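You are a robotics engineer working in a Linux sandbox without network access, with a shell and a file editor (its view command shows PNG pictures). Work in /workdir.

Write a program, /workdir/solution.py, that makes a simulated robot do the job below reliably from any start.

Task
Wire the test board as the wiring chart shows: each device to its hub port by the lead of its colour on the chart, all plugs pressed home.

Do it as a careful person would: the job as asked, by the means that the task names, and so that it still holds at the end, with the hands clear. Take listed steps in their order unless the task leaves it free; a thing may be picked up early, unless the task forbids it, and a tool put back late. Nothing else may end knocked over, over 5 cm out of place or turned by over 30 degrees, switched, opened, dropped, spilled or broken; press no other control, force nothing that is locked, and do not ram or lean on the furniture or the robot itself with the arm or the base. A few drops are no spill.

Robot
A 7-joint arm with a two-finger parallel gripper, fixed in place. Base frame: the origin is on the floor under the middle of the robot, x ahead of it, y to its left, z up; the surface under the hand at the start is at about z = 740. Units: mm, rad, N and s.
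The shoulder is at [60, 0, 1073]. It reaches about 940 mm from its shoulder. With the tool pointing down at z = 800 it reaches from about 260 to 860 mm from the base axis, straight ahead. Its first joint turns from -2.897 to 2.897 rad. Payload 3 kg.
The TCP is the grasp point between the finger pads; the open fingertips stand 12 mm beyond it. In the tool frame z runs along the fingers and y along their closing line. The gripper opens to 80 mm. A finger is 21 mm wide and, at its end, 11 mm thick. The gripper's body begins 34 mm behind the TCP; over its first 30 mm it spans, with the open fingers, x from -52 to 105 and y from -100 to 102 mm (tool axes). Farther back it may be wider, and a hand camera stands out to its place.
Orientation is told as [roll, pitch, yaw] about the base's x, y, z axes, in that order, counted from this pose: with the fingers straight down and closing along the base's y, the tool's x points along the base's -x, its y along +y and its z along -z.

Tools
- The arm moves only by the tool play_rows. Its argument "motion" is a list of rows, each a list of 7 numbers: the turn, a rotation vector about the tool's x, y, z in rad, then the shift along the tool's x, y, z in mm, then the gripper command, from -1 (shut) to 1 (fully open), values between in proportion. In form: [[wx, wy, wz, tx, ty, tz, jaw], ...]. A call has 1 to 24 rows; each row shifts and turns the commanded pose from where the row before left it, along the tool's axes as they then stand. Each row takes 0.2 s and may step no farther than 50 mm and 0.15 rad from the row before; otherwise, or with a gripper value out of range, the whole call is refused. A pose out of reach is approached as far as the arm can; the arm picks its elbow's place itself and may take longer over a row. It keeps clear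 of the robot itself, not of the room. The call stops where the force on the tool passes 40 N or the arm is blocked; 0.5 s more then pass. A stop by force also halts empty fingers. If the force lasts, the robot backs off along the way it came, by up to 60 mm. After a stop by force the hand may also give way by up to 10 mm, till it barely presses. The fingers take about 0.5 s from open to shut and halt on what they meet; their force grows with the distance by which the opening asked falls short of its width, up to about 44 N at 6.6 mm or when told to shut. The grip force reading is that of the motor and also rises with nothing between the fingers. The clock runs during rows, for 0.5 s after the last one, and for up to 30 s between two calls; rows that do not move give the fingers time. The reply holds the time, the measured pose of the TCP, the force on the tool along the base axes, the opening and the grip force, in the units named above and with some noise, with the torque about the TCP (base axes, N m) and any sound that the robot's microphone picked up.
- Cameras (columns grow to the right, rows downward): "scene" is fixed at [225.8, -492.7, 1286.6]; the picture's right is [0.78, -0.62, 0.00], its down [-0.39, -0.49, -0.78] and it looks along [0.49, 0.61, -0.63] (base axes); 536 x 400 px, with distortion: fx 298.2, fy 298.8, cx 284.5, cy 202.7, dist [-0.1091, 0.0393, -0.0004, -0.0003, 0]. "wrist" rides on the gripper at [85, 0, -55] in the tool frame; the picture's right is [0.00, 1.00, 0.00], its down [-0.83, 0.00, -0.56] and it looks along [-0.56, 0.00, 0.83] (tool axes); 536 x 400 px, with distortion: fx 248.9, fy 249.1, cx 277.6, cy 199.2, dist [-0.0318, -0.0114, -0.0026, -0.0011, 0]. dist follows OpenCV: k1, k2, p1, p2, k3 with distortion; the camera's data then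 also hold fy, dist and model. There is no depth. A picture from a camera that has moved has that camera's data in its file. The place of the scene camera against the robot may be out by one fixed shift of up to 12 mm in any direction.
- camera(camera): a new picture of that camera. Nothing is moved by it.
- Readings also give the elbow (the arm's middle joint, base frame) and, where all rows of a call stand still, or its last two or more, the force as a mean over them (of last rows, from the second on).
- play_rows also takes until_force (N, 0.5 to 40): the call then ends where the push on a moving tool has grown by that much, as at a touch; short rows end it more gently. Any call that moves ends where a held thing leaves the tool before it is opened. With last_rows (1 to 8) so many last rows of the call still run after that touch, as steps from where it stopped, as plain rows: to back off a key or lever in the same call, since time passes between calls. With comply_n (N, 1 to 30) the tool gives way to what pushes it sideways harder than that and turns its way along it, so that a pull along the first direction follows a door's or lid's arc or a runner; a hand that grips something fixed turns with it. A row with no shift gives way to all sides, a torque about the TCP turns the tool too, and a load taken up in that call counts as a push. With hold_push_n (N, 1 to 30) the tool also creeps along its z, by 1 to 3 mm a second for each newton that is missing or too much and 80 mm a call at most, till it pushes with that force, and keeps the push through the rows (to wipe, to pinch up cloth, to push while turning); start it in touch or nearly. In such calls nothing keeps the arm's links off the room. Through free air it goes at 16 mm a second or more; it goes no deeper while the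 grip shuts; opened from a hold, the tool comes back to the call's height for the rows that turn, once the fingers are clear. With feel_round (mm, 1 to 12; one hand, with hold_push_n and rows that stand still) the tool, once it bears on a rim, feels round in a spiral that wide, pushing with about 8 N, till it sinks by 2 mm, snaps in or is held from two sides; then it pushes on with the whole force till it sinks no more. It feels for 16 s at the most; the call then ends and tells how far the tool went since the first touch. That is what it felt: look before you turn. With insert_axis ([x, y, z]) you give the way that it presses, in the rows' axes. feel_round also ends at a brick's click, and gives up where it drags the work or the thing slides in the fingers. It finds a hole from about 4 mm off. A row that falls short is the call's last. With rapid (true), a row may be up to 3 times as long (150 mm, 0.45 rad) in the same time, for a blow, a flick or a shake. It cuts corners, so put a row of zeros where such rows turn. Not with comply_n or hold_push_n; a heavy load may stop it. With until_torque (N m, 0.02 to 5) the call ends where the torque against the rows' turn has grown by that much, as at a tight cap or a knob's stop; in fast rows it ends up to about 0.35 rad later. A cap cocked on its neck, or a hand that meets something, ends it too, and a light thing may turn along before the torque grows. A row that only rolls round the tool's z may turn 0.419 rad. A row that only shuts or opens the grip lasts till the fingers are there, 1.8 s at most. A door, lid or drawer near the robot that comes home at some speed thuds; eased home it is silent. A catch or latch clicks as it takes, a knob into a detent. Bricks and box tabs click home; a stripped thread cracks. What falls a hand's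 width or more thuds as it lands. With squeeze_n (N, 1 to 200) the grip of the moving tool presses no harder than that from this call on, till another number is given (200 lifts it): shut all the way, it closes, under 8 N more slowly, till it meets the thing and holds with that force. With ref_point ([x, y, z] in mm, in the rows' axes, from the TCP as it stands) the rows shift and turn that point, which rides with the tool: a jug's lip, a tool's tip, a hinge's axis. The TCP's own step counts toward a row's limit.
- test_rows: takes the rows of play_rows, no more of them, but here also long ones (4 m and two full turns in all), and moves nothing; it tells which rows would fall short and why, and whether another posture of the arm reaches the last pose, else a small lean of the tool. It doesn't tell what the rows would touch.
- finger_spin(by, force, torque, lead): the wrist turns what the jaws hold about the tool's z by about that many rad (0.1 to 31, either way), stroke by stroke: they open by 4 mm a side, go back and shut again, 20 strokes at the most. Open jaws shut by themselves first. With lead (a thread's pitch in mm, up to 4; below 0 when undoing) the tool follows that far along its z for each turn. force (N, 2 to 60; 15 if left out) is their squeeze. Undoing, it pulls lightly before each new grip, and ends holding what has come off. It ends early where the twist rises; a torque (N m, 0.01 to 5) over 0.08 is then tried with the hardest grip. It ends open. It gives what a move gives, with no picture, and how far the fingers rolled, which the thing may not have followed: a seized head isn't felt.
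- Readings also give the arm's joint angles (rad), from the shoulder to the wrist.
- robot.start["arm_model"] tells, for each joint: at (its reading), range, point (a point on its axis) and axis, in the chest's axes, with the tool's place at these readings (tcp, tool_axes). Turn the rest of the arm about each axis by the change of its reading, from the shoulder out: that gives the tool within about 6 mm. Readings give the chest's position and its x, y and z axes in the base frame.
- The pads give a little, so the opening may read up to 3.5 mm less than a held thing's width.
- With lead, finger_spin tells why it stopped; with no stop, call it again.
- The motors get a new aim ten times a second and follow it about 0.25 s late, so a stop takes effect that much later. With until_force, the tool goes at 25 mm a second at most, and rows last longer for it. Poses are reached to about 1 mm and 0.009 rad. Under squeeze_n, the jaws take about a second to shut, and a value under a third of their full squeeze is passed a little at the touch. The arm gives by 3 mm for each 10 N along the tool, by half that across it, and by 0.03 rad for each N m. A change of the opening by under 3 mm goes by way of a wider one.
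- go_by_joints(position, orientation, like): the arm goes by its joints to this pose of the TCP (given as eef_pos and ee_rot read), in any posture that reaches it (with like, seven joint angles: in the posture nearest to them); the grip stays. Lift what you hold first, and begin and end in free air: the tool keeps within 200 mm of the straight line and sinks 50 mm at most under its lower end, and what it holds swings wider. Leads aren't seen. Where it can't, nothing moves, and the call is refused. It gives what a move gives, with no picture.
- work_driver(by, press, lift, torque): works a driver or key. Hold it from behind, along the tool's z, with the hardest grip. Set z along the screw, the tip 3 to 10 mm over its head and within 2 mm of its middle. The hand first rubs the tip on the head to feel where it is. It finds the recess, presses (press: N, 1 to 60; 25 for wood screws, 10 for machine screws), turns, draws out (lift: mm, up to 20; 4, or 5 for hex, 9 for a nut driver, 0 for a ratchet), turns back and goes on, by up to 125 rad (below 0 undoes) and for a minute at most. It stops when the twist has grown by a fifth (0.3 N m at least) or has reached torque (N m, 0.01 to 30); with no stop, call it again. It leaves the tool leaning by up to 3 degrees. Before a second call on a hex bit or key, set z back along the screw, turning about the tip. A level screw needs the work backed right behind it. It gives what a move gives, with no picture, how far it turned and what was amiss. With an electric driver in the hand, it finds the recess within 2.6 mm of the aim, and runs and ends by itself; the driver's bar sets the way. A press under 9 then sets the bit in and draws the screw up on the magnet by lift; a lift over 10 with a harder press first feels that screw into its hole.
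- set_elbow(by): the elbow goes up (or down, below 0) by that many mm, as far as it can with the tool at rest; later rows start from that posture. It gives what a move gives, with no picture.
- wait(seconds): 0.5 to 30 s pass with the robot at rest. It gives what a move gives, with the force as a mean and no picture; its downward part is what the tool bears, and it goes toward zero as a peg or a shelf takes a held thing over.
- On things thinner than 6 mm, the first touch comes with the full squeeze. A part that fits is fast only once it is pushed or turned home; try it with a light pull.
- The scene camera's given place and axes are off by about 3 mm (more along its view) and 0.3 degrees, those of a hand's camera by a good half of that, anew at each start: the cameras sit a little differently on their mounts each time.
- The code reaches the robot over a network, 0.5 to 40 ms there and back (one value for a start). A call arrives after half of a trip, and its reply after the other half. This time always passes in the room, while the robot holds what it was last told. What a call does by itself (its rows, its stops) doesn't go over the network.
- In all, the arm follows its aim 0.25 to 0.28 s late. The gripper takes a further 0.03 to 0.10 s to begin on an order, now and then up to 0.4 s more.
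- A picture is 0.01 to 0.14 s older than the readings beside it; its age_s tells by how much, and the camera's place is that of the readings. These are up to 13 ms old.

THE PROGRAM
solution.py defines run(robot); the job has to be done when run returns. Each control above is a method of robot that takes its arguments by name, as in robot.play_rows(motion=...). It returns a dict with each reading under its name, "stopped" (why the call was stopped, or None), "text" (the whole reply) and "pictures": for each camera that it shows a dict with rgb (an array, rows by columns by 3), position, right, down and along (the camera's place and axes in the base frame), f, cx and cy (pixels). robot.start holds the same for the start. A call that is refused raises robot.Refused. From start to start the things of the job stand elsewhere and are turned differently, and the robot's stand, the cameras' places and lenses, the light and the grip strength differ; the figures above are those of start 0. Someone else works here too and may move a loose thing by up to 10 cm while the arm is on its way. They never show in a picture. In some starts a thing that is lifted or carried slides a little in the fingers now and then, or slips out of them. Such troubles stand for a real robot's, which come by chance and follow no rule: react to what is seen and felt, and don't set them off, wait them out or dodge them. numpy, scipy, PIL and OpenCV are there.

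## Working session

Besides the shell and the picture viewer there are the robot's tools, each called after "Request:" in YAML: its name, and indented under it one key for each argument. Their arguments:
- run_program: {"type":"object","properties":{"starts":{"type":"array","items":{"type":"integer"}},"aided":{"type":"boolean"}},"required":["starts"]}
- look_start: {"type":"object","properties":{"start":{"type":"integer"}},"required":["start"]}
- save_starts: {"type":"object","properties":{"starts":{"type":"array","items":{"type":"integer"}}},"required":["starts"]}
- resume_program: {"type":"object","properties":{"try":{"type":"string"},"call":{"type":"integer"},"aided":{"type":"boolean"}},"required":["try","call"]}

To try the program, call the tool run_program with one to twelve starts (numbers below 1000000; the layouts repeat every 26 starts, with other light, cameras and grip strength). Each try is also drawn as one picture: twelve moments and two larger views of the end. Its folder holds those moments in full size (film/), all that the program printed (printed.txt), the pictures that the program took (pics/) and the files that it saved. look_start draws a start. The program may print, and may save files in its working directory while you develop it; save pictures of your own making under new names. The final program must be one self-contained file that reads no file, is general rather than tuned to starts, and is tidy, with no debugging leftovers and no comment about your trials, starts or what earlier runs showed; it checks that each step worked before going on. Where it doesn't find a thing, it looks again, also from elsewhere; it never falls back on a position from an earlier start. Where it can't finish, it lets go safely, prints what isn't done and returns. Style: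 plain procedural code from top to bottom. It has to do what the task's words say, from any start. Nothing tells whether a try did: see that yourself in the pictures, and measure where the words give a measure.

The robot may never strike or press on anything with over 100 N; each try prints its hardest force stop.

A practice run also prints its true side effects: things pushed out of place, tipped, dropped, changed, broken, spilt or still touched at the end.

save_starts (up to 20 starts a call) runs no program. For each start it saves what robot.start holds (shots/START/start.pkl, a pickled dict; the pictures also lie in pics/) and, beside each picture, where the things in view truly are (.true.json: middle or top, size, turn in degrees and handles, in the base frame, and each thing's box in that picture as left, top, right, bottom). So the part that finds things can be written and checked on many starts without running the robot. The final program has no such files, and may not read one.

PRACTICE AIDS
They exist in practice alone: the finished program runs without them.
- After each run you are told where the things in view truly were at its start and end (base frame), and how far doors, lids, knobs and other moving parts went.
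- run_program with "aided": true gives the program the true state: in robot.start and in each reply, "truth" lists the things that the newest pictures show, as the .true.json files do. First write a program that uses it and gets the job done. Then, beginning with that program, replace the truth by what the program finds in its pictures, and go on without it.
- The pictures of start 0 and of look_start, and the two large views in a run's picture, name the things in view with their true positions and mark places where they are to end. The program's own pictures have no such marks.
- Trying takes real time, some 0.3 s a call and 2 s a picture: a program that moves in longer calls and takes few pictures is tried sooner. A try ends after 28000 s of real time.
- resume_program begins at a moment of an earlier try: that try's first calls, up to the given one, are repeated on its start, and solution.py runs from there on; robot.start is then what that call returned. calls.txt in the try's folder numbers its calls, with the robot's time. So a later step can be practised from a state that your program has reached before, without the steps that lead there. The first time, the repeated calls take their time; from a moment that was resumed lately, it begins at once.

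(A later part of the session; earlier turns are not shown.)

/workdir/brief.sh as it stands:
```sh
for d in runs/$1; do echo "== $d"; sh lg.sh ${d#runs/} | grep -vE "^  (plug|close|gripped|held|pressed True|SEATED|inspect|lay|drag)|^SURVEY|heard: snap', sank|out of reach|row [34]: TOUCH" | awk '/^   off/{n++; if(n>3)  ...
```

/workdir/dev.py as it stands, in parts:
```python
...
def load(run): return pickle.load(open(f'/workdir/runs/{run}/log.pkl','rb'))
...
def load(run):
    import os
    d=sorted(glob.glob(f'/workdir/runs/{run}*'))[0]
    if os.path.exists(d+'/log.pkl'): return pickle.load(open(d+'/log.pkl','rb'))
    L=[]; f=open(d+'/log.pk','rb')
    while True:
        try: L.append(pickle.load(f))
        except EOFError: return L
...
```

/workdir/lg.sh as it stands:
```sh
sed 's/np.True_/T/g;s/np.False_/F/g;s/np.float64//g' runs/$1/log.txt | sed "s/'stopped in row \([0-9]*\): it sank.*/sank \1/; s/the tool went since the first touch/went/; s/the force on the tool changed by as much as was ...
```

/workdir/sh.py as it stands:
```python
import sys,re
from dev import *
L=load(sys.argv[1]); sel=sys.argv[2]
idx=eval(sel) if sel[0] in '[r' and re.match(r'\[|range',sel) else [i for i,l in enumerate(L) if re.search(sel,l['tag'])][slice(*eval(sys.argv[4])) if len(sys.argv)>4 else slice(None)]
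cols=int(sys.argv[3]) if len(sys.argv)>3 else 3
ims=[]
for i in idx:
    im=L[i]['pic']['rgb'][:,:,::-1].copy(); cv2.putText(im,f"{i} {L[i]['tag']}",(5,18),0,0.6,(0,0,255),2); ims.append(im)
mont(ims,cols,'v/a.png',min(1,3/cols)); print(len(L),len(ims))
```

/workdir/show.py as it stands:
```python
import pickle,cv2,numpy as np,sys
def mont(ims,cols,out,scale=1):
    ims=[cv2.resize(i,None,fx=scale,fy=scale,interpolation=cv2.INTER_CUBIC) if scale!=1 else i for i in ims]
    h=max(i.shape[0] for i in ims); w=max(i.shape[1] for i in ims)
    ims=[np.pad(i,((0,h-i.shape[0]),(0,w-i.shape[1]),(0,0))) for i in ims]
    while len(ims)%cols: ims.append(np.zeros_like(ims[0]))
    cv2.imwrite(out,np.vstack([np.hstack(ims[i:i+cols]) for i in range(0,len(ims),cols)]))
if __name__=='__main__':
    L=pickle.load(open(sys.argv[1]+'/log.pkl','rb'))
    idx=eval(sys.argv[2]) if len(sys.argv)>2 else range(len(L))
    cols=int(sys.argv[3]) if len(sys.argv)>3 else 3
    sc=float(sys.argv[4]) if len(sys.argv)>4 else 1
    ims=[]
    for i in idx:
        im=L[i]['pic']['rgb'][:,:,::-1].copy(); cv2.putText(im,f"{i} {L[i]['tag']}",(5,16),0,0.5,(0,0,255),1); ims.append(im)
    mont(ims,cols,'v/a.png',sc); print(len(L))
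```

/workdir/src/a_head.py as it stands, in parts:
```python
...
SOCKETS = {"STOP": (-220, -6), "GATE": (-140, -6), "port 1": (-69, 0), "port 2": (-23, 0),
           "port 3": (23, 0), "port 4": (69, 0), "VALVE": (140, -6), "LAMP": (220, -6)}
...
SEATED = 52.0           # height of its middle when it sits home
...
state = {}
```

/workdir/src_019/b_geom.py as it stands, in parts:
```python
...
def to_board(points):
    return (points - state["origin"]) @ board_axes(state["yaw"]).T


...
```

```bash
cd /workdir && python3 sh.py 024_start4 "[70,71,72,75,76,77]" 3; sh lg.sh 024_start10 | sed -n '48,110p' | cut -c1-150
```

```text
81 6
  close 0.97 [0.4,-1.4,0.] 0.52 err[0.4, 0.7, 0.5] tilt90
  gripped 12.90 [-0.2,0.1,0.6]
  held [-3.4,-0.,10.3] 44.03 0.00 0.52 true[-3.9, 0.3, 10.5] tilt0 lean-46
   # 128 play_rows ['went: [-0.2, -0.1, -6.8]', 'heard: snap', sank 15
  pressed True [-0.,-0.2,-10.5]
  SEATED port 2 [-0.1, 0.72, 1.0, 0.44]
SURVEY 142 26 232
  plug red [-90.2,-170.3,7.4] 219 flat 1.03 buried 1 0.00 STOP [(54, F)]
  plug yellow [-140.8,-137.9,7.4] 189 flat 1.01 buried 0 44.55 GATE [(60, F)]
  plug yellow [264.2,-120.2,7.4] 7 flat 0.87 buried 0 22.51 port 3 [(42, F)]
  plug blue [-172.9,-150.9,7.4] 180 flat 0.96 buried 1 13.01 port 4 [(45, F)]
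  plug blue [233.,-158.3,7.4] 0 flat 0.93 buried 1 33.11 LAMP [(2, T)]
  plug white [112.,-247.1,7.4] -7 flat 1.02 buried 1 32.39 VALVE [(2, T)]
  plug white [-289.8,-183.1,7.4] 171 flat 0.94 buried 1 2.63 port 1 [(40, F)]
TAKE 143 red [-90.2,-170.3,7.4] -> aside -95 32 6.70 [-50.5,-26.,-0.]
  close 0.93 [-0.6,0.2,0.] 0.53 err[-0.4, 0.2, 0.5] tilt90
  gripped 13.70 [-0.1,0.7,0.]
  lay [-80.,-188.,7.4] 193.13 -26.00 60
SURVEY 170 30 272
  plug red [-80.6,-187.9,7.4] 204 flat 1.02 buried 1 0.00 STOP [(4, T)]
  plug yellow [-137.2,-134.1,7.4] 197 flat 1.01 buried 0 44.34 GATE [(70, F)]
  plug yellow [263.5,-120.4,7.4] 4 flat 0.87 buried 0 25.70 port 3 [(42, F)]
  plug blue [-173.3,-152.4,7.4] 180 flat 0.97 buried 1 13.05 port 4 [(6, T)]
  plug blue [232.5,-158.6,7.4] 0 flat 0.93 buried 1 32.78 LAMP [(2, T)]
  plug white [111.5,-247.,7.4] -8 flat 0.96 buried 1 32.37 VALVE [(2, T)]
  plug white [-289.7,-183.1,7.4] 171 flat 0.95 buried 1 2.59 port 1 [(40, F)]
TAKE 171 red [-80.6,-187.9,7.4] -> STOP -145 32 6.70 [-65.2,48.,-0.]
  close 1.04 [-0.1,0.3,0.] 0.88 err[0.4, 0.0, 0.5] tilt90
  gripped 13.00 [-0.6,0.4,0.1]
  held [-4.,-0.,9.3] 48.01 0.40 0.51 true[-3.9, 0.3, 10.2] tilt1 lean-42
   # 189 play_rows ['went: [-0.4, -0.4, -6.8]', 'heard: snap', sank 16
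  pressed True [-0.1,-0.5,-9.8]
  SEATED STOP [0.3, 0.65, 1.0, 0.33]
SURVEY 205 36 322
  plug yellow [-143.6,-115.7,7.4] -119 flat 1.00 buried 0 39.55 GATE [(47, F)]
  plug yellow [197.1,-96.,7.4] -22 flat 0.89 buried 0 36.44 port 3 [(47, F)]
  plug blue [-173.1,-152.4,7.4] 180 flat 0.95 buried 0 12.93 port 4 [(5, T)]
  plug blue [233.4,-158.4,7.4] 0 flat 0.86 buried 0 32.72 LAMP [(3, T)]
  plug white [111.7,-246.8,7.4] -8 flat 0.97 buried 0 32.37 VALVE [(2, T)]
  plug white [-289.8,-183.2,7.4] 171 flat 0.95 buried 0 2.59 port 1 [(40, F)]
TAKE 206 yellow [197.1,-96.,7.4] -> aside 47 32 6.70 [68.,-26.,-0.]
  close 0.94 [0.1,-0.7,0.] 0.15 err[0.1, -0.2, 0.5] tilt90
  gripped 12.80 [-0.2,0.5,-0.1]
  lay [220.,-220.,7.4] -16.01 -25.61 60
SURVEY 232 40 362
  plug yellow [-119.1,-51.9,14.4] 204 64 0.92 buried 0 13.20 GATE []
  plug yellow [215.5,-214.2,7.4] -35 flat 0.91 buried 0 81.27 port 3 [(2, T)]
  plug blue [-173.3,-152.2,7.4] 180 flat 0.95 buried 1 13.19 port 4 [(40, F)]
  plug blue [231.7,-158.6,7.4] 0 flat 0.91 buried 1 32.83 LAMP [(2, T)]
  plug white [112.1,-247.1,7.4] -9 flat 0.96 buried 0 32.33 VALVE [(2, T)]
  plug white [-289.5,-183.,7.4] 171 flat 0.95 buried 0 2.63 port 1 [(40, F)]
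TAKE 233 yellow [215.5,-214.2,7.4] -> aside 40 32 6.70 [54.5,0.,0.]
  close 1.00 [-0.2,-1.7,0.] 0.68 err[0.3, 0.2, 0.5] tilt90
  gripped 12.80 [-0.3,0.5,-0.1]
  lay [316.,-236.,7.4] -22.94 0.11 60
   # 248 play_rows ["stopped in row 4: TOUCH"] [-0.4, 0.9, -0.6] [0.253, 0.731, 0.014, 1.883, -0.023, 0.524, -1.67]
SURVEY 259 44 401
  plug yellow [-49.5,-72.1,7.4] 177 flat 0.96 buried 1 25.74 GATE [(71, False)]
  plug yellow [311.5,-234.5,7.4] -23 flat 0.89 buried 1 83.40 port 3 [(2, T)]
  plug blue [-173.1,-152.2,7.4] 179 flat 0.93 buried 0 13.08 port 4 [(40, F)]
  plug blue [232.3,-158.6,7.4] -1 flat 0.91 buried 0 32.79 LAMP [(2, T)]
  plug white [111.6,-247.,7.4] -9 flat 0.96 buried 0 32.27 VALVE [(2, T)]
  plug white [-289.3,-183.2,7.4] 172 flat 0.94 buried 0 2.60 port 1 [(40, F)]
```

View /workdir/v/a.png

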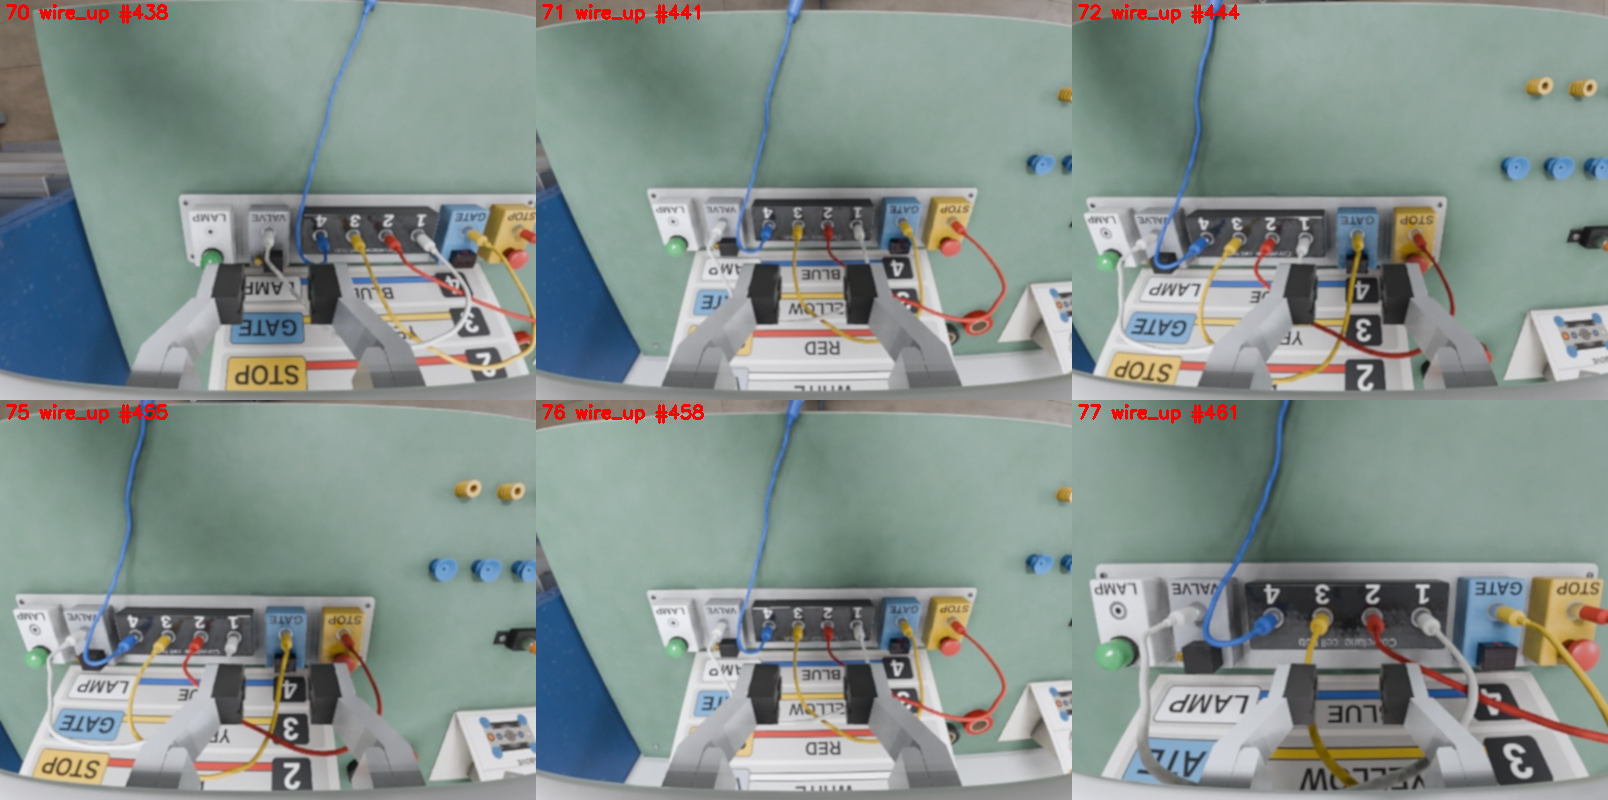

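```bash
cd /workdir && sh lg.sh 024_start10 | grep -E "yellow|lay|drag|off|#|AGAIN|inspect|DOUBT|SEATED" | sed -n '36,190p' | cut -c1-130 | sed 's/play_rows//' | grep -v "out of reach" | head -150
```

```text
  plug yellow [-56.2,-69.6,7.4] 181 flat 0.98 buried 0 34.59 GATE [(69, False)]
  plug yellow [316.6,-197.3,7.4] -12 flat 0.89 buried 0 83.88 port 3 [(17, T)]
TAKE 287 yellow [316.6,-197.3,7.4] -> aside 42 32 6.70 [77.9,0.,0.]
  lay [316.,-236.,7.4] -24.10 -0.11 60
  plug yellow [-53.4,-70.4,7.4] 164 flat 0.98 buried 0 26.32 GATE [(93, False)]
  plug yellow [314.9,-235.2,7.4] -24 flat 0.88 buried 0 83.79 port 3 [(27, T)]
TAKE 314 yellow [314.9,-235.2,7.4] -> aside 69 32 6.70 [-114.4,0.,0.]
  lay [256.,-244.,7.4] 10.71 -0.57 60
  plug yellow [-58.8,-67.3,7.4] 167 flat 0.97 buried 0 18.30 GATE [(91, False)]
  plug yellow [258.3,-242.,7.4] 11 flat 0.92 buried 0 84.89 port 3 [(3, T)]
TAKE 345 yellow [258.3,-242.,7.4] -> aside 42 32 6.70 [101.7,0.,0.]
  lay [316.,-148.,7.4] 27.84 0.11 60
  plug yellow [-59.4,-67.7,7.4] 164 flat 0.98 buried 0 46.00 GATE [(96, False)]
  plug yellow [314.1,-148.2,7.4] 23 flat 0.92 buried 0 84.51 port 3 [(18, T)]
TAKE 371 yellow [314.1,-148.2,7.4] -> aside 42 32 6.70 [-66.1,0.,0.]
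  lay [268.,-204.,7.4] 17.39 -0.00 60
  plug yellow [-59.6,-67.6,7.4] 164 flat 0.97 buried 1 22.86 GATE [(97, False)]
  plug yellow [268.,-203.6,7.4] 19 flat 0.93 buried 1 84.51 port 3 [(3, T)]
TAKE 399 yellow [268.,-203.6,7.4] -> aside 42 32 6.70 [110.,0.,0.]
  lay [316.,-196.,7.4] -18.87 0.23 60
  plug yellow [-63.4,-66.7,7.4] 147 flat 0.95 buried 0 34.22 GATE [(136, False)]
  plug yellow [314.5,-197.,7.4] -18 flat 0.89 buried 0 84.36 port 3 [(48, T)]
TAKE 425 yellow [314.5,-197.,7.4] -> aside 69 32 6.70 [-108.8,0.,0.]
  lay [316.,-236.,7.4] -24.05 -0.11 60
  plug yellow [-53.8,-70.8,7.4] 157 flat 0.97 buried 0 26.40 GATE [(104, False)]
  plug yellow [316.2,-236.2,7.4] -24 flat 0.90 buried 0 83.47 port 3 [(52, T)]
TAKE 451 yellow [316.2,-236.2,7.4] -> aside 96 32 6.70 [65.7,18.,0.]
  lay [256.,-244.,7.4] 10.79 17.99 60
  plug yellow [-62.2,-66.6,7.4] 164 flat 0.96 buried 0 18.20 GATE [(97, False)]
  plug yellow [255.8,-244.1,7.4] 12 flat 0.92 buried 0 84.66 port 3 [(28, T)]
TAKE 480 yellow [255.8,-244.1,7.4] -> aside 68 32 6.70 [-77.4,0.,0.]
  lay [316.,-148.,7.4] 27.85 0.00 60
   # 496  ["stopped in row 3: TOUCH"] [0.0, 0.5, 0.8] [0.454, 0.92, -0.147, 1.529, 0.175, 0.705, 0.532]
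  plug yellow [-62.4,-67.1,7.4] 153 flat 0.98 buried 0 46.13 GATE [(113, False)]
  plug yellow [316.3,-149.3,7.4] 20 flat 0.91 buried 0 84.29 port 3 [(43, T)]
TAKE 508 yellow [316.3,-149.3,7.4] -> aside 68 32 6.70 [110.7,0.,0.]
  lay [316.,-300.,7.4] -31.61 0.11 60
  plug yellow [-24.5,-87.6,7.4] 150 flat 0.96 buried 0 24.10 GATE [(96, False)]
TAKE 537 yellow [-24.5,-87.6,7.4] -> aside 96 0 65 [-29.7,-28.,0.]
  drag [-0.7,-0.2,0.4]
  plug yellow [-43.6,-147.3,7.4] 182 flat 0.99 buried 0 54.66 GATE [(6, T)]
   # 581  ['went: [-0.6, -0.5, -7.0]', 'heard: snap', sank 16
  SEATED VALVE [-0.2, 0.32, 0.88, 0.34]
  plug yellow [-44.,-147.1,7.4] 182 flat 0.99 buried 0 54.67 GATE [(8, T)]
   # 621  ['went: [-0.6, -0.6, -6.0]', 'heard: snap', sank 16
  SEATED LAMP [0.9, 0.71, 1.0, 0.34]
  plug yellow [-22.6,-88.8,7.4] 171 flat 0.90 buried 0 53.04 GATE [(89, False)]
TAKE 638 yellow [-22.6,-88.8,7.4] -> aside 89 0 65 [-9.,-28.,-0.]
  drag [0.2,0.8,-0.2]
  plug yellow [-23.,-148.,7.4] 187 flat 0.95 buried 0 66.29 GATE [(15, T)]
  lay [52.,-188.,7.4] 187.29 32.20 60
  plug yellow [-23.,-148.3,7.4] 187 flat 0.95 buried 1 66.45 GATE [(15, T)]
   # 711  ['went: [-0.2, -0.4, -6.9]', 'heard: snap', sank 18
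  SEATED port 1 [0.0, 0.47, 0.69, 0.4]
  plug yellow [-23.,-148.4,7.4] 188 flat 0.94 buried 1 66.95 GATE [(16, T)]
   # 751  ['went: [-0.6, -0.6, -6.5]', 'heard: snap', sank 15
  SEATED port 4 [0.3, 0.76, 1.0, 0.41]
  plug yellow [-23.3,-148.1,7.4] 187 flat 0.95 buried 0 65.58 GATE [(14, T)]
TAKE 768 yellow [-23.3,-148.1,7.4] -> GATE 14 32 6.70 [-82.8,48.,0.]
   # 789  ['went: [-3.1, -2.5, -6.2]', 'heard: snap', sank 24
  SEATED GATE [0.7, 0.79, 1.0, 0.37]
   off 806 [-7.9,6.4,2.4] 0.00 [0.421, 1.147, -0.171, 0.435, 0.051, 1.785, -0.445]
   off 807 [-8.,5.8,1.3] 0.00 [0.422, 1.136, -0.171, 0.457, 0.049, 1.777, -0.447]
   off 810 [27.1,-154.,69.6] 0.13 [0.422, 1.145, -0.169, 0.442, 0.049, 1.784, -0.442]
   off 811 [25.2,-149.8,67.2] 0.13 [0.422, 1.18, -0.168, 0.382, 0.051, 1.808, -0.435]
   off 817 [11.6,-84.2,59.3] 0.08 [0.716, 1.145, -0.045, 0.459, 0.012, 1.868, -0.094]
   off 818 [10.4,-83.8,58.4] 0.08 [0.717, 1.145, -0.045, 0.461, 0.014, 1.868, -0.094]
   off 827 [-11.8,-61.2,60.] 0.08 [0.969, 1.175, 0.061, 0.398, 0.01, 1.864, 0.215]
   off 828 [-11.9,-60.9,58.2] 0.07 [0.967, 1.14, 0.058, 0.468, 0.014, 1.833, 0.213]
   off 831 [36.3,-23.7,-3.2] 0.01 [1.133, 1.115, 0.082, 0.501, 0.023, 1.763, 0.396]
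   off 832 [27.6,-19.6,-3.2] 0.01 [1.148, 1.15, 0.082, 0.438, 0.026, 1.789, 0.412]
```

```bash
cd /workdir && python3 -c "
from dev import *
L=load('024_start10')
for i,l in list(enumerate(L))[-22:]:
    state.update(l['state'])
    print(i,l['tag'],[(to_board(np.array(p['centre'])).round(1).tolist(),p['tilt']) for p in l['truth'] if p['name']=='yellow plug'])
"; sh lg.sh 024_start10 | grep -A8 "TAKE 768" | cut -c1-150; cat t_seat.py; cat kin.py | head -60
```

```text
114 wire_up #724 [([-23.2, -148.5, 6.9], 90), ([307.7, -307.1, -12.1], 61)]
115 wire_up #727 [([-23.2, -148.5, 6.9], 90), ([307.7, -307.1, -12.1], 61)]
116 close_in #732 [([-23.2, -148.5, 6.9], 90), ([307.7, -307.1, -12.1], 61)]
117 check_grip #747 [([-23.2, -148.5, 6.9], 90), ([307.7, -307.1, -12.1], 61)]
118 leave_socket #755 [([-23.2, -148.5, 6.9], 90), ([307.7, -307.1, -12.1], 61)]
119 wire_up #761 [([-23.2, -148.5, 6.9], 90), ([307.7, -307.1, -12.1], 61)]
120 wire_up #764 [([-23.2, -148.5, 6.9], 90), ([307.7, -307.1, -12.1], 61)]
121 wire_up #767 [([-23.2, -148.5, 6.9], 90), ([307.7, -307.1, -12.1], 61)]
122 close_in #772 [([-23.2, -148.5, 6.9], 90), ([307.7, -307.1, -12.1], 61)]
123 check_grip #786 [([-139.8, -6.3, 77.9], 0), ([17.1, -302.0, -1.1], 74)]
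124 leave_socket #793 [([-139.8, -7.7, 53.9], 4), ([17.1, -306.2, -15.1], 51)]
125 wire_up #799 [([-139.8, -7.7, 53.9], 4), ([17.1, -306.2, -15.1], 51)]
126 wire_up #802 [([-139.8, -7.7, 53.9], 4), ([17.1, -306.2, -15.1], 51)]
127 wire_up #805 [([-139.8, -7.7, 53.9], 4), ([17.1, -306.2, -15.1], 51)]
128 wire_up #809 [([-139.8, -7.7, 53.9], 4), ([17.1, -306.2, -15.1], 51)]
129 wire_up #813 [([-139.8, -7.7, 53.9], 4), ([17.1, -306.2, -15.1], 51)]
130 wire_up #816 [([-139.8, -7.7, 53.9], 4), ([17.1, -306.2, -15.1], 51)]
131 wire_up #820 [([-139.8, -7.7, 53.9], 4), ([17.1, -306.2, -15.1], 51)]
132 wire_up #823 [([-139.8, -7.7, 53.9], 4), ([17.1, -306.2, -15.1], 51)]
133 wire_up #826 [([-139.8, -7.7, 53.9], 4), ([17.1, -306.2, -15.1], 51)]
134 wire_up #830 [([-139.8, -7.7, 53.9], 4), ([17.1, -306.2, -15.1], 51)]
135 wire_up #834 [([-139.8, -7.7, 53.9], 4), ([17.1, -306.2, -15.1], 51)]
TAKE 768 yellow [-23.3,-148.1,7.4] -> GATE 14 32 6.70 [-82.8,48.,0.]
  close 1.02 [-0.5,0.1,0.] 0.12 err[-0.3, 0.5, 0.5] tilt90
  gripped 13.00 [0.,0.2,0.3]
  held [-4.6,0.,8.9] 48.01 -0.80 0.46 true[-4.7, -0.3, 9.7] tilt0 lean-42
   # 789 play_rows ['went: [-3.1, -2.5, -6.2]', 'heard: snap', sank 24
  pressed True [-0.5,-3.5,-9.7]
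  SEATED GATE [0.7, 0.79, 1.0, 0.37]
SURVEY 805 126 1200
   # 806 play_rows ['out of reach, approached as far as the arm can: row 5 (row 5: the arm is stretched; short by 11.0 mm and 0.0 rad)'] [0.1, -0.6, -
import sys
from dev import *
L=load(sys.argv[1]); state.update(L[-1]['state'])
last={}
for i,l in enumerate(L):
    out=[]
    for p in l['truth'] or []:
        if p['name'].endswith(' plug'):
            u,v,h=to_board(np.array(p['centre']))
            for s,(su,sv) in SOCKETS.items():
                if np.hypot(u-su,v-sv)<6 and h<62:
                    k=(p['centre'][2],p['tilt'])
                    if last.get(s)!=k: out.append(f"{s}:{k}")
                    last[s]=k
    if out: print(i,l['tag'],*out)
import numpy as np
from scipy.spatial.transform import Rotation as Rot
ARM={}
def set_arm(start):
    m=start['arm_model']
    ARM.update(at=np.array(m['at']),lim=np.array(m['range']),pt=np.array(m['point'])+start['chest position'],ax=np.array(m['axis']),
               tcp=np.array(m['tcp'])+start['chest position'],R=np.array(m['tool_axes']).T)
    ARM['ax']/=np.linalg.norm(ARM['ax'],axis=1)[:,None]
def fk(q):
    R=np.eye(3);t=np.zeros(3);pts=[];axs=[]
    Rs=Rot.from_rotvec(ARM['ax']*(np.asarray(q)-ARM['at'])[:,None]).as_matrix()
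    for p,a,Ri in zip(ARM['pt'],ARM['ax'],Rs):
        pts.append(R@p+t);axs.append(R@a)
        t=t+R@(p-Ri@p);R=R@Ri
    return R@ARM['tcp']+t,R@ARM['R'],np.array(pts),np.array(axs)
def ik(p,R,q0,margin=0.05,pull=None,iters=80):
    q=np.array(q0,float);lo=ARM['lim'][:,0]+margin;hi=ARM['lim'][:,1]-margin
    for i in range(iters):
        pc,Rc,pts,axs=fk(q)
        e=np.r_[(p-pc)/300,Rot.from_matrix(R@Rc.T).as_rotvec()]
        if np.abs(e).max()<5e-4: return q
        J=np.vstack([np.cross(axs,pc-pts).T/300,axs.T])
        for _ in range(3):
            dq=J.T@np.linalg.solve(J@J.T+2e-3*np.eye(6),e)
            st=((q<=lo)&(dq<0))|((q>=hi)&(dq>0))
            if not st.any(): break
            J[:,st]=0
        q=np.clip(q+dq*min(1,0.4/max(np.abs(dq).max(),1e-9)),lo,hi)
    return None
```

```bash
cd /workdir && for s in 5 8 9; do sh brief.sh 024_start$s 60; done
```

```text
== runs/024_start5
38 yellow [299,-59] aside 42 [92,0,0]
63 yellow [-110,-77] aside 59 0 65 [12,-28,0]
84 blue [174,-112] aside 60 0 65 [5,-28,0]
   # 93 ['stopped in row 19: the force on the tool passed its limit at 40 N (the readings are from after the s
106 yellow [231,-227] port 3 16 [61,44,-2]
   # 125 ['went: [-0, 0, -3]', sank 24
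  pressed False [-0,0,-6]
  rocked False [0,0,-7]
   off 127 [0,0,-7] 0.01 [-0.11, 1.223, 1.016, 1.756, -2.365, 0.572, 1.491]
   # 134 ['went: [-2, -2, -3]', sank 24
  pressed False [0,-2,-7]
  rocked False [-0,-1,-8]
   off 136 [0,0,-8] 0.01 [-0.117, 1.223, 1.011, 1.758, -2.393, 0.536, 1.529]
   # 142 ['went: [-1, 0, -3]', sank 24
  pressed False [-0,0,-6]
  rocked False [-0,0,-7]
   off 144 [1,0,-8] 0.01 [-0.098, 1.21, 0.997, 1.754, -2.431, 0.555, 1.559]
162 yellow [278,-227] port 3 2 [82,48,0]
202 yellow [-96,-107] aside -108 [110,0,0]
231 yellow [-80,-193] GATE -140 21 6.70 [-59,44,-0]
270 red [286,-127] port 2 3 [120,48,0]
307 red [-154,-148,12] STOP -140 [16,30,-2]
349 white [308,-162] VALVE 3 [102,48,0]
387 white [-72,-221] port 1 -146 [-29,48,0]
425 blue [169,-162] LAMP 12 [70,44,0]
464 blue [-87,-122] aside -82 [117,32,0]
491 blue [51,-192] port 4 -145 [-69,48,0]
== runs/024_start8
44 blue [-268,-100] aside 40 [85,0,0]
74 yellow [264,-95] aside 44 [85,-12,0]
102 yellow [314,-210] aside 41 [73,0,0]
131 yellow [268,-204] aside 44 21 6.70 [50,0,0]
158 yellow [255,-124] aside 42 [-43,0,0]
188 yellow [-66,-80] aside 43 21 6.70 [67,0,0]
217 yellow [309,-122] port 3 10 21 6.70 [141,48,3]
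253 yellow [-113,-207] aside -55 21 2.00 [27,-25,-14]
281 yellow [-147,-197] GATE -146 [-12,48,0]
318 white [222,-221] VALVE 3 [93,44,0]
353 white [-120,-206] port 1 -144 [-40,44,0]
390 red [321,-157] port 2 3 [95,48,0]
425 red [-59,-199] STOP -147 [26,48,0]
465 blue [-224,-204] port 4 4 [-41,48,0]
498 blue [165,-109] aside -97 [58,-26,-0]
522 blue [217,-187] LAMP -148 [56,48,0]
LOST 537
549 blue [203,-178] LAMP -144 [57,44,-0]
LOST 562
574 blue [197,-179] aside -84 [56,0,0]
605 blue [183,-219] LAMP -149 [48,48,0]
== runs/024_start9
38 red [300,-110] aside 42 [97,0,0]
68 blue [225,-107] aside 42 [99,0,0]
97 yellow [205,-60] aside 67 0 36 [0,0,0]
118 yellow [205,-78] aside 59 0 65 [0,-28,0]
139 yellow [-201,-82] aside 60 0 65 [1,-28,0]
160 red [303,-197] port 2 2 [83,48,0]
199 red [-102,-173] STOP -147 [-2,48,0]
239 blue [-202,-172] aside 53 21 6.70 [119,-12,0]
268 blue [-156,-234] port 4 5 [-39,44,0]
307 blue [186,-164] aside -84 21 5.00 [26,18,0]
334 blue [167,-245] LAMP -147 [17,44,0]
376 white [181,-203] VALVE 2 [89,48,0]
415 white [-139,-168] port 1 -128 [-50,44,0]
454 yellow [193,-136] aside 57 [63,-26,0]
478 yellow [174,-189] port 3 1 [68,48,0]
517 yellow [-190,-133] aside -103 [137,18,0]
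547 yellow [-116,-205] GATE -146 [-4,48,0]
```

```bash
cd /workdir && for s in 3 4 5 8 9 10 11 12; do echo "s$s" $(python3 t_seat.py 024_start$s | sed 's/^[0-9]* [a-z_]* #[0-9]*//'); done; sh lg.sh 024_start5 | sed -n '/^TAKE 84/,/^TAKE 162/p' | grep -v "  plug" | cut -c1-220; python3 - <<'E'
from dev import *
L=load('024_start10')
ims=[cv2.resize(L[i]['pic']['rgb'][60:300,150:390,::-1],None,fx=2.2,fy=2.2,interpolation=cv2.INTER_CUBIC) for i in (123,124)]
ims.append(cv2.resize(L[126]['pic']['rgb'][:,68:468,::-1],(528,528)))
cv2.imwrite('v/a.png',np.hstack(ims))
E
```

```text
s3 VALVE:(792.0, 2) VALVE:(792.0, 1) port 1:(792.0, 1) port 3:(792.0, 2) GATE:(792.0, 0) port 3:(792.0, 1) port 2:(792.0, 0) STOP:(792.0, 0) LAMP:(792.0, 1) port 4:(792.0, 1)
s4 port 3:(792.0, 0) GATE:(792.0, 0) port 2:(792.0, 1) port 2:(792.0, 0) STOP:(792.0, 1) VALVE:(792.0, 0) port 1:(792.0, 1) port 4:(792.0, 0)
s5 port 3:(792.0, 1) GATE:(792.0, 0) port 2:(792.0, 1) GATE:(792.0, 1) STOP:(792.0, 1) VALVE:(792.0, 1) VALVE:(792.0, 0) port 1:(792.0, 0) LAMP:(793.0, 3) LAMP:(793.0, 2) GATE:(792.0, 0) port 4:(792.0, 0)
s8 port 3:(792.0, 1) GATE:(792.0, 2) VALVE:(792.0, 0) port 1:(793.0, 4) port 1:(793.0, 3) port 2:(792.0, 0) STOP:(792.0, 1) port 4:(793.0, 3) port 4:(793.0, 2) port 1:(793.0, 2) LAMP:(792.0, 0)
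s9 port 2:(792.0, 0) STOP:(792.0, 2) port 4:(792.0, 1) LAMP:(793.0, 3) VALVE:(792.0, 0) port 1:(792.0, 2) port 3:(792.0, 1) port 3:(792.0, 0) port 1:(792.0, 1) GATE:(792.0, 2)
s10 port 2:(792.0, 0) STOP:(792.0, 1) VALVE:(792.0, 0) LAMP:(793.0, 3) LAMP:(793.0, 2) port 1:(792.0, 0) port 4:(792.0, 1) GATE:(794.0, 4)
s11 VALVE:(792.0, 1) port 1:(792.0, 0) GATE:(792.0, 2) port 3:(792.0, 2) LAMP:(792.0, 0) port 3:(792.0, 1) port 4:(792.0, 2) port 2:(792.0, 2) VALVE:(792.0, 0) STOP:(792.0, 0)
s12 port 1:(793.0, 3) VALVE:(793.0, 3) port 1:(793.0, 2) port 3:(792.0, 1) VALVE:(793.0, 2) GATE:(792.0, 1) port 2:(792.0, 0) STOP:(792.0, 1) LAMP:(792.0, 1) port 4:(792.0, 0)
TAKE 84 blue [174.9,-112.,7.4] -> aside 60 0 65 [5.6,-28.,0.]
  close 1.02 [0.4,-0.2,0.] 1.40 err[0.2, -0.6, 0.4] tilt90
  drag [-0.1,-0.4,-0.2]
   # 93 play_rows ['stopped in row 19: the force on the tool passed its limit at 40 N (the readings are from after the stop)'] [0.8, 0.9, 2.4] [0.108, 0.757, 0.522, 2.246, 0.546, -0.302, -0.993]
SURVEY 105 21 168
TAKE 106 yellow [231.5,-227.6,7.4] -> port 3 16 32 6.70 [61.7,44.,-2.8]
  close 0.98 [-0.1,-1.,0.] 0.92 err[-0.1, -0.1, 0.4] tilt89
  gripped 13.10 [-0.2,-0.5,-0.2]
  held [-3.2,0.,9.4] 43.50 0.00 0.51 true[-3.5, 0.4, 9.2] tilt1 lean-47
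   # 125 play_rows ['went: [-0.7, 0.3, -3.0]', sank 24
  pressed False [-0.2,0.5,-6.1]
  rocked False [0.2,0.6,-7.6]
   off 127 [0.5,0.2,-7.9] 0.01 [-0.11, 1.223, 1.016, 1.756, -2.365, 0.572, 1.491]
  held [-3.2,0.,9.4] 43.50 0.00 0.50 true[-3.3, -0.8, 9.7] tilt3 lean-46
   # 134 play_rows ['went: [-2.2, -2.9, -3.4]', sank 24
  pressed False [0.4,-2.3,-7.3]
  rocked False [-0.1,-1.6,-8.1]
   off 136 [0.1,0.3,-8.7] 0.01 [-0.117, 1.223, 1.011, 1.758, -2.393, 0.536, 1.529]
  held [-3.5,0.,9.1] 43.50 -0.40 0.50 true[-4.1, -0.4, 10.0] tilt2 lean-47
   # 142 play_rows ['went: [-1.0, 0.5, -3.7]', sank 24
  pressed False [-0.2,0.5,-6.8]
  rocked False [-0.2,0.7,-7.8]
   off 144 [1.,0.4,-8.6] 0.01 [-0.098, 1.21, 0.997, 1.754, -2.431, 0.555, 1.559]
  lay [280.,-220.,7.4] -13.76 43.50 60
SURVEY 161 28 289
TAKE 162 yellow [278.4,-227.2,7.4] -> port 3 2 32 6.70 [82.2,48.,0.]
```

View /workdir/v/a.png

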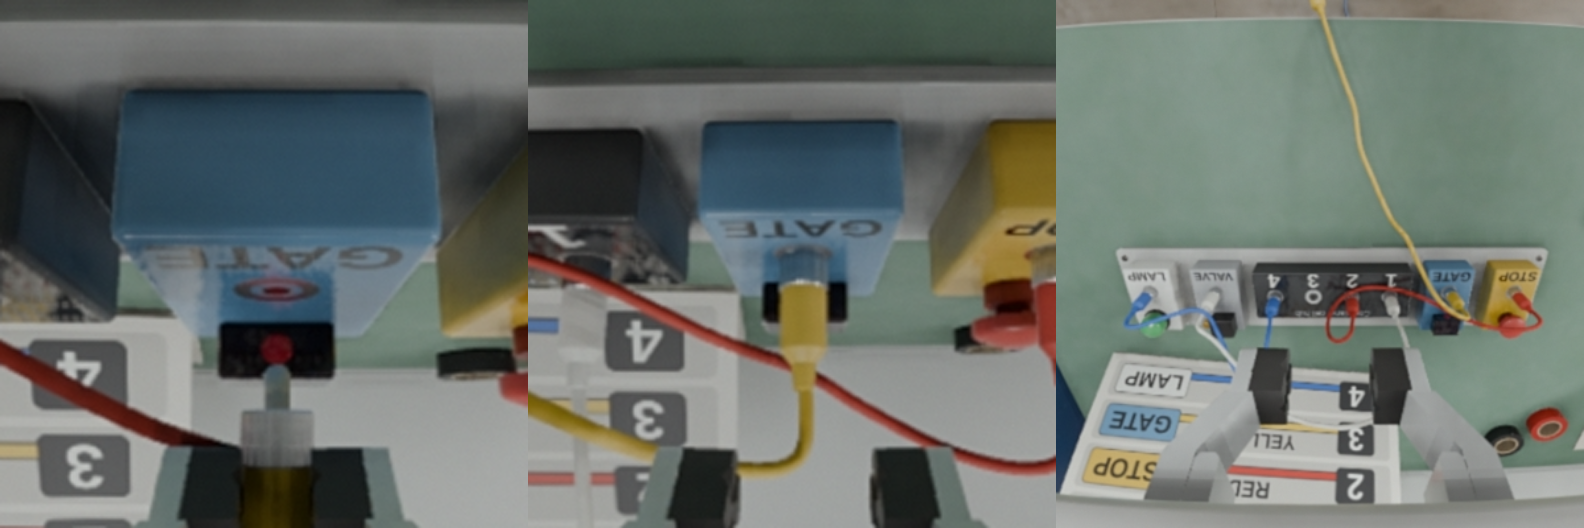

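```bash
cd /workdir && cat > t_press.py <<'E'
import sys,re,glob
from dev import *
for d in sorted(sum([glob.glob(f'runs/{a}*') for a in sys.argv[1:]],[])):
    L=load(d[5:]); state.update(L[-1]['state']); txt=open(d+'/log.txt').read().split('\n')
    for i,t in enumerate(txt):
        m=re.match(r'  (SEATED|DOUBT) (port \d|\w+) ?(\S*)',t) or re.match(r'(DOUBT) (port \d|\w+) ?(\S*)',t)
        if m and txt[i-1].startswith(('  pressed','  rocked')):
            n=[int(x.split()[1]) for x in txt[i-3:i] if x.startswith('   #')][-1]
            l=[l for l in L if int(l['tag'].split('#')[1])>n][0]; held=[x for x in txt[:i] if x.startswith('  held')][-1]
            p=[p for p in l['truth'] if 'plug' in p['name'] and np.hypot(*(to_board(np.array(p['centre']))[:2]-SOCKETS[m[2]]))<6]
            if p and (p[0]['tilt']>=3 or p[0]['centre'][2]>792): print(d[5:],m[1],m[2],m[3],txt[i-1],p[0]['centre'][2],p[0]['tilt'],(to_board(np.array(p[0]['centre']))[:2]-SOCKETS[m[2]]).round(1),held[7:],[x for x in txt[i-3:i] if x.startswith('   #')][-1].split('touch')[1][:22])
E
python3 t_press.py 022 024; grep -h "pressed True" runs/02[24]*/log.txt | python3 -c "
import sys,numpy as np
a=np.array([eval(l.split()[-1]) for l in sys.stdin]); print(len(a),a.mean(0),a.std(0)); print(np.sort(a[:,1]))"
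```

```text
022_start1 SEATED port 1 [-0.4,   pressed True [0.4,-0.7,-9.7] 793.0 4 [-0.7 -1. ] [-4.7,0.,10.4] 48.48 0.44 true[-5.0, 0.3, 10.2] tilt0 lean-43 : [-2.8, -0.9, -6.2]',
022_start17 SEATED port 3 [-0.4,   pressed True [0.1,-0.2,-10.] 793.0 2 [ 0.5 -0.4] [-3.9,-0.1,9.9] 46.82 0.53 true[-4.9, 0.0, 9.5] tilt5 lean-37 : [-0.4, -0.2, -6.4]',
022_start4 SEATED GATE [0.6,   pressed True [0.4,0.,-9.9] 793.0 1 [0.3 0.5] [-3.8,0.4,10.6] 42.52 0.49 true[-4.6, -0.1, 11.6] tilt2 lean-46 : [-0.7, -1.4, -8.3]',
022_start6 DOUBT port 2 [1.0,   pressed True [-0.1,-1.1,-9.8] 793.0 3 [-0.5 -1.2] [-4.7,0.4,7.7] 44.57 0.48 true[-5.9, 0.2, 8.2] tilt2 lean-44 : [-0.3, -0.5, -6.1]',
024_start10 SEATED LAMP [0.9,   pressed True [-0.,0.6,-9.1] 793.0 3 [-0.5  0.9] [-4.6,0.,8.7] 48.19 -1.20 0.48 true[-4.5, -0.3, 9.4] tilt4 lean-42 : [-0.6, -0.6, -6.0]',
024_start10 SEATED GATE [0.7,   pressed True [-0.5,-3.5,-9.7] 794.0 4 [ 0.2 -1.7] [-4.6,0.,8.9] 48.01 -0.80 0.46 true[-4.7, -0.3, 9.7] tilt0 lean-42 : [-3.1, -2.5, -6.2]',
024_start12 SEATED port 1 [-0.2,   pressed True [-0.4,-0.2,-10.] 793.0 3 [-0.9 -0.4] [-4.,-0.,10.] 47.90 0.40 0.41 true[-3.9, -0.2, 10.3] tilt1 lean-42 : [-0.1, 0.1, -6.5]', 
024_start12 DOUBT VALVE [-0.6,   pressed True [0.3,0.5,-5.1] 793.0 3 [ 0.1 -1. ] [-3.9,0.,9.1] 48.01 0.00 0.43 true[-3.5, -0.1, 9.5] tilt3 lean-42 : [0.1, -0.2, -6.1]', 
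024_start5 SEATED LAMP [0.4,   pressed True [0.1,0.9,-9.9] 793.0 3 [-0.8  1.3] [-3.2,0.,9.4] 43.78 0.00 0.50 true[-2.7, 0.0, 9.9] tilt0 lean-46 : [-0.3, 0.9, -6.4]', 
024_start8 SEATED port 1 [0.0,   pressed True [-0.1,2.9,-9.5] 793.0 4 [ 0.  -0.9] [-2.8,0.,9.7] 44.00 0.00 0.45 true[1.5, 0.6, 6.2] tilt2 lean-46 : [2.0, 1.9, -9.2]', '
024_start8 SEATED port 4 [0.8,   pressed True [-0.1,1.5,-9.] 793.0 3 [-0.1  1.2] [-4.1,-0.,9.1] 47.79 -0.40 0.50 true[-3.6, 0.1, 10.3] tilt6 lean-42 : [-0.7, -0.4, -6.8]',
024_start9 SEATED LAMP [0.0,   pressed True [-0.3,-0.5,-10.3] 793.0 3 [-0.3 -0.6] [-3.6,0.,9.4] 43.89 0.00 0.46 true[-3.4, -0.5, 9.4] tilt3 lean-46 : [-0.1, -0.2, -6.2]',
108 [  0.07314815   0.025      -10.00833333] [0.30538576 0.73385398 0.61375061]
[-3.5 -2.3 -1.6 -1.1 -0.8 -0.7 -0.7 -0.7 -0.7 -0.6 -0.6 -0.6 -0.6 -0.6
 -0.6 -0.5 -0.5 -0.5 -0.5 -0.5 -0.4 -0.4 -0.4 -0.4 -0.4 -0.4 -0.3 -0.3
 -0.3 -0.3 -0.3 -0.2 -0.2 -0.2 -0.2 -0.2 -0.2 -0.2 -0.2 -0.2 -0.2 -0.1
 -0.1 -0.1 -0.1 -0.1 -0.1  0.  -0.   0.   0.   0.   0.   0.   0.   0.
  0.   0.   0.1  0.1  0.1  0.1  0.1  0.1  0.1  0.1  0.1  0.1  0.1  0.2
  0.2  0.2  0.2  0.2  0.2  0.3  0.3  0.3  0.3  0.3  0.3  0.3  0.4  0.4
  0.4  0.5  0.5  0.5  0.5  0.6  0.6  0.6  0.7  0.7  0.8  0.8  0.8  0.8
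  0.9  0.9  0.9  0.9  1.   1.1  1.2  1.5  2.1  2.9]
```

```bash
cd /workdir && python3 - <<'E'
from dev import *
L=load('024_start5')
idx=[i for i,l in enumerate(L) if 100<int(l['tag'].split('#')[1])<162]
print([(i,L[i]['tag']) for i in idx])
for i in idx:
    state.update(L[i]['state']); print(i,[(to_board(np.array(p['centre'])).round().tolist(),p['tilt']) for p in L[i]['truth'] if p['name']=='yellow plug'])
E
python3 sh.py 024_start5 "[21,23,24,25,27,28]" 3
```

```text
[(21, 'wire_up #102'), (22, 'wire_up #105'), (23, 'close_in #110'), (24, 'check_grip #121'), (25, 'check_grip #131'), (26, 'check_grip #140'), (27, 'wire_up #155'), (28, 'wire_up #158'), (29, 'wire_up #161')]
21 [([-85.0, -130.0, 7.0], 90), ([232.0, -228.0, 7.0], 89)]
22 [([-85.0, -130.0, 7.0], 90), ([232.0, -228.0, 7.0], 89)]
23 [([-85.0, -130.0, 7.0], 90), ([232.0, -228.0, 7.0], 89)]
24 [([-100.0, -115.0, 7.0], 90), ([23.0, 0.0, 78.0], 1)]
25 [([-100.0, -116.0, 7.0], 90), ([24.0, 1.0, 77.0], 3)]
26 [([-100.0, -117.0, 7.0], 90), ([24.0, 1.0, 77.0], 2)]
27 [([-88.0, -137.0, 7.0], 90), ([279.0, -227.0, 7.0], 90)]
28 [([-88.0, -137.0, 7.0], 90), ([279.0, -227.0, 7.0], 90)]
29 [([-88.0, -137.0, 7.0], 90), ([279.0, -227.0, 7.0], 90)]
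87 6
```

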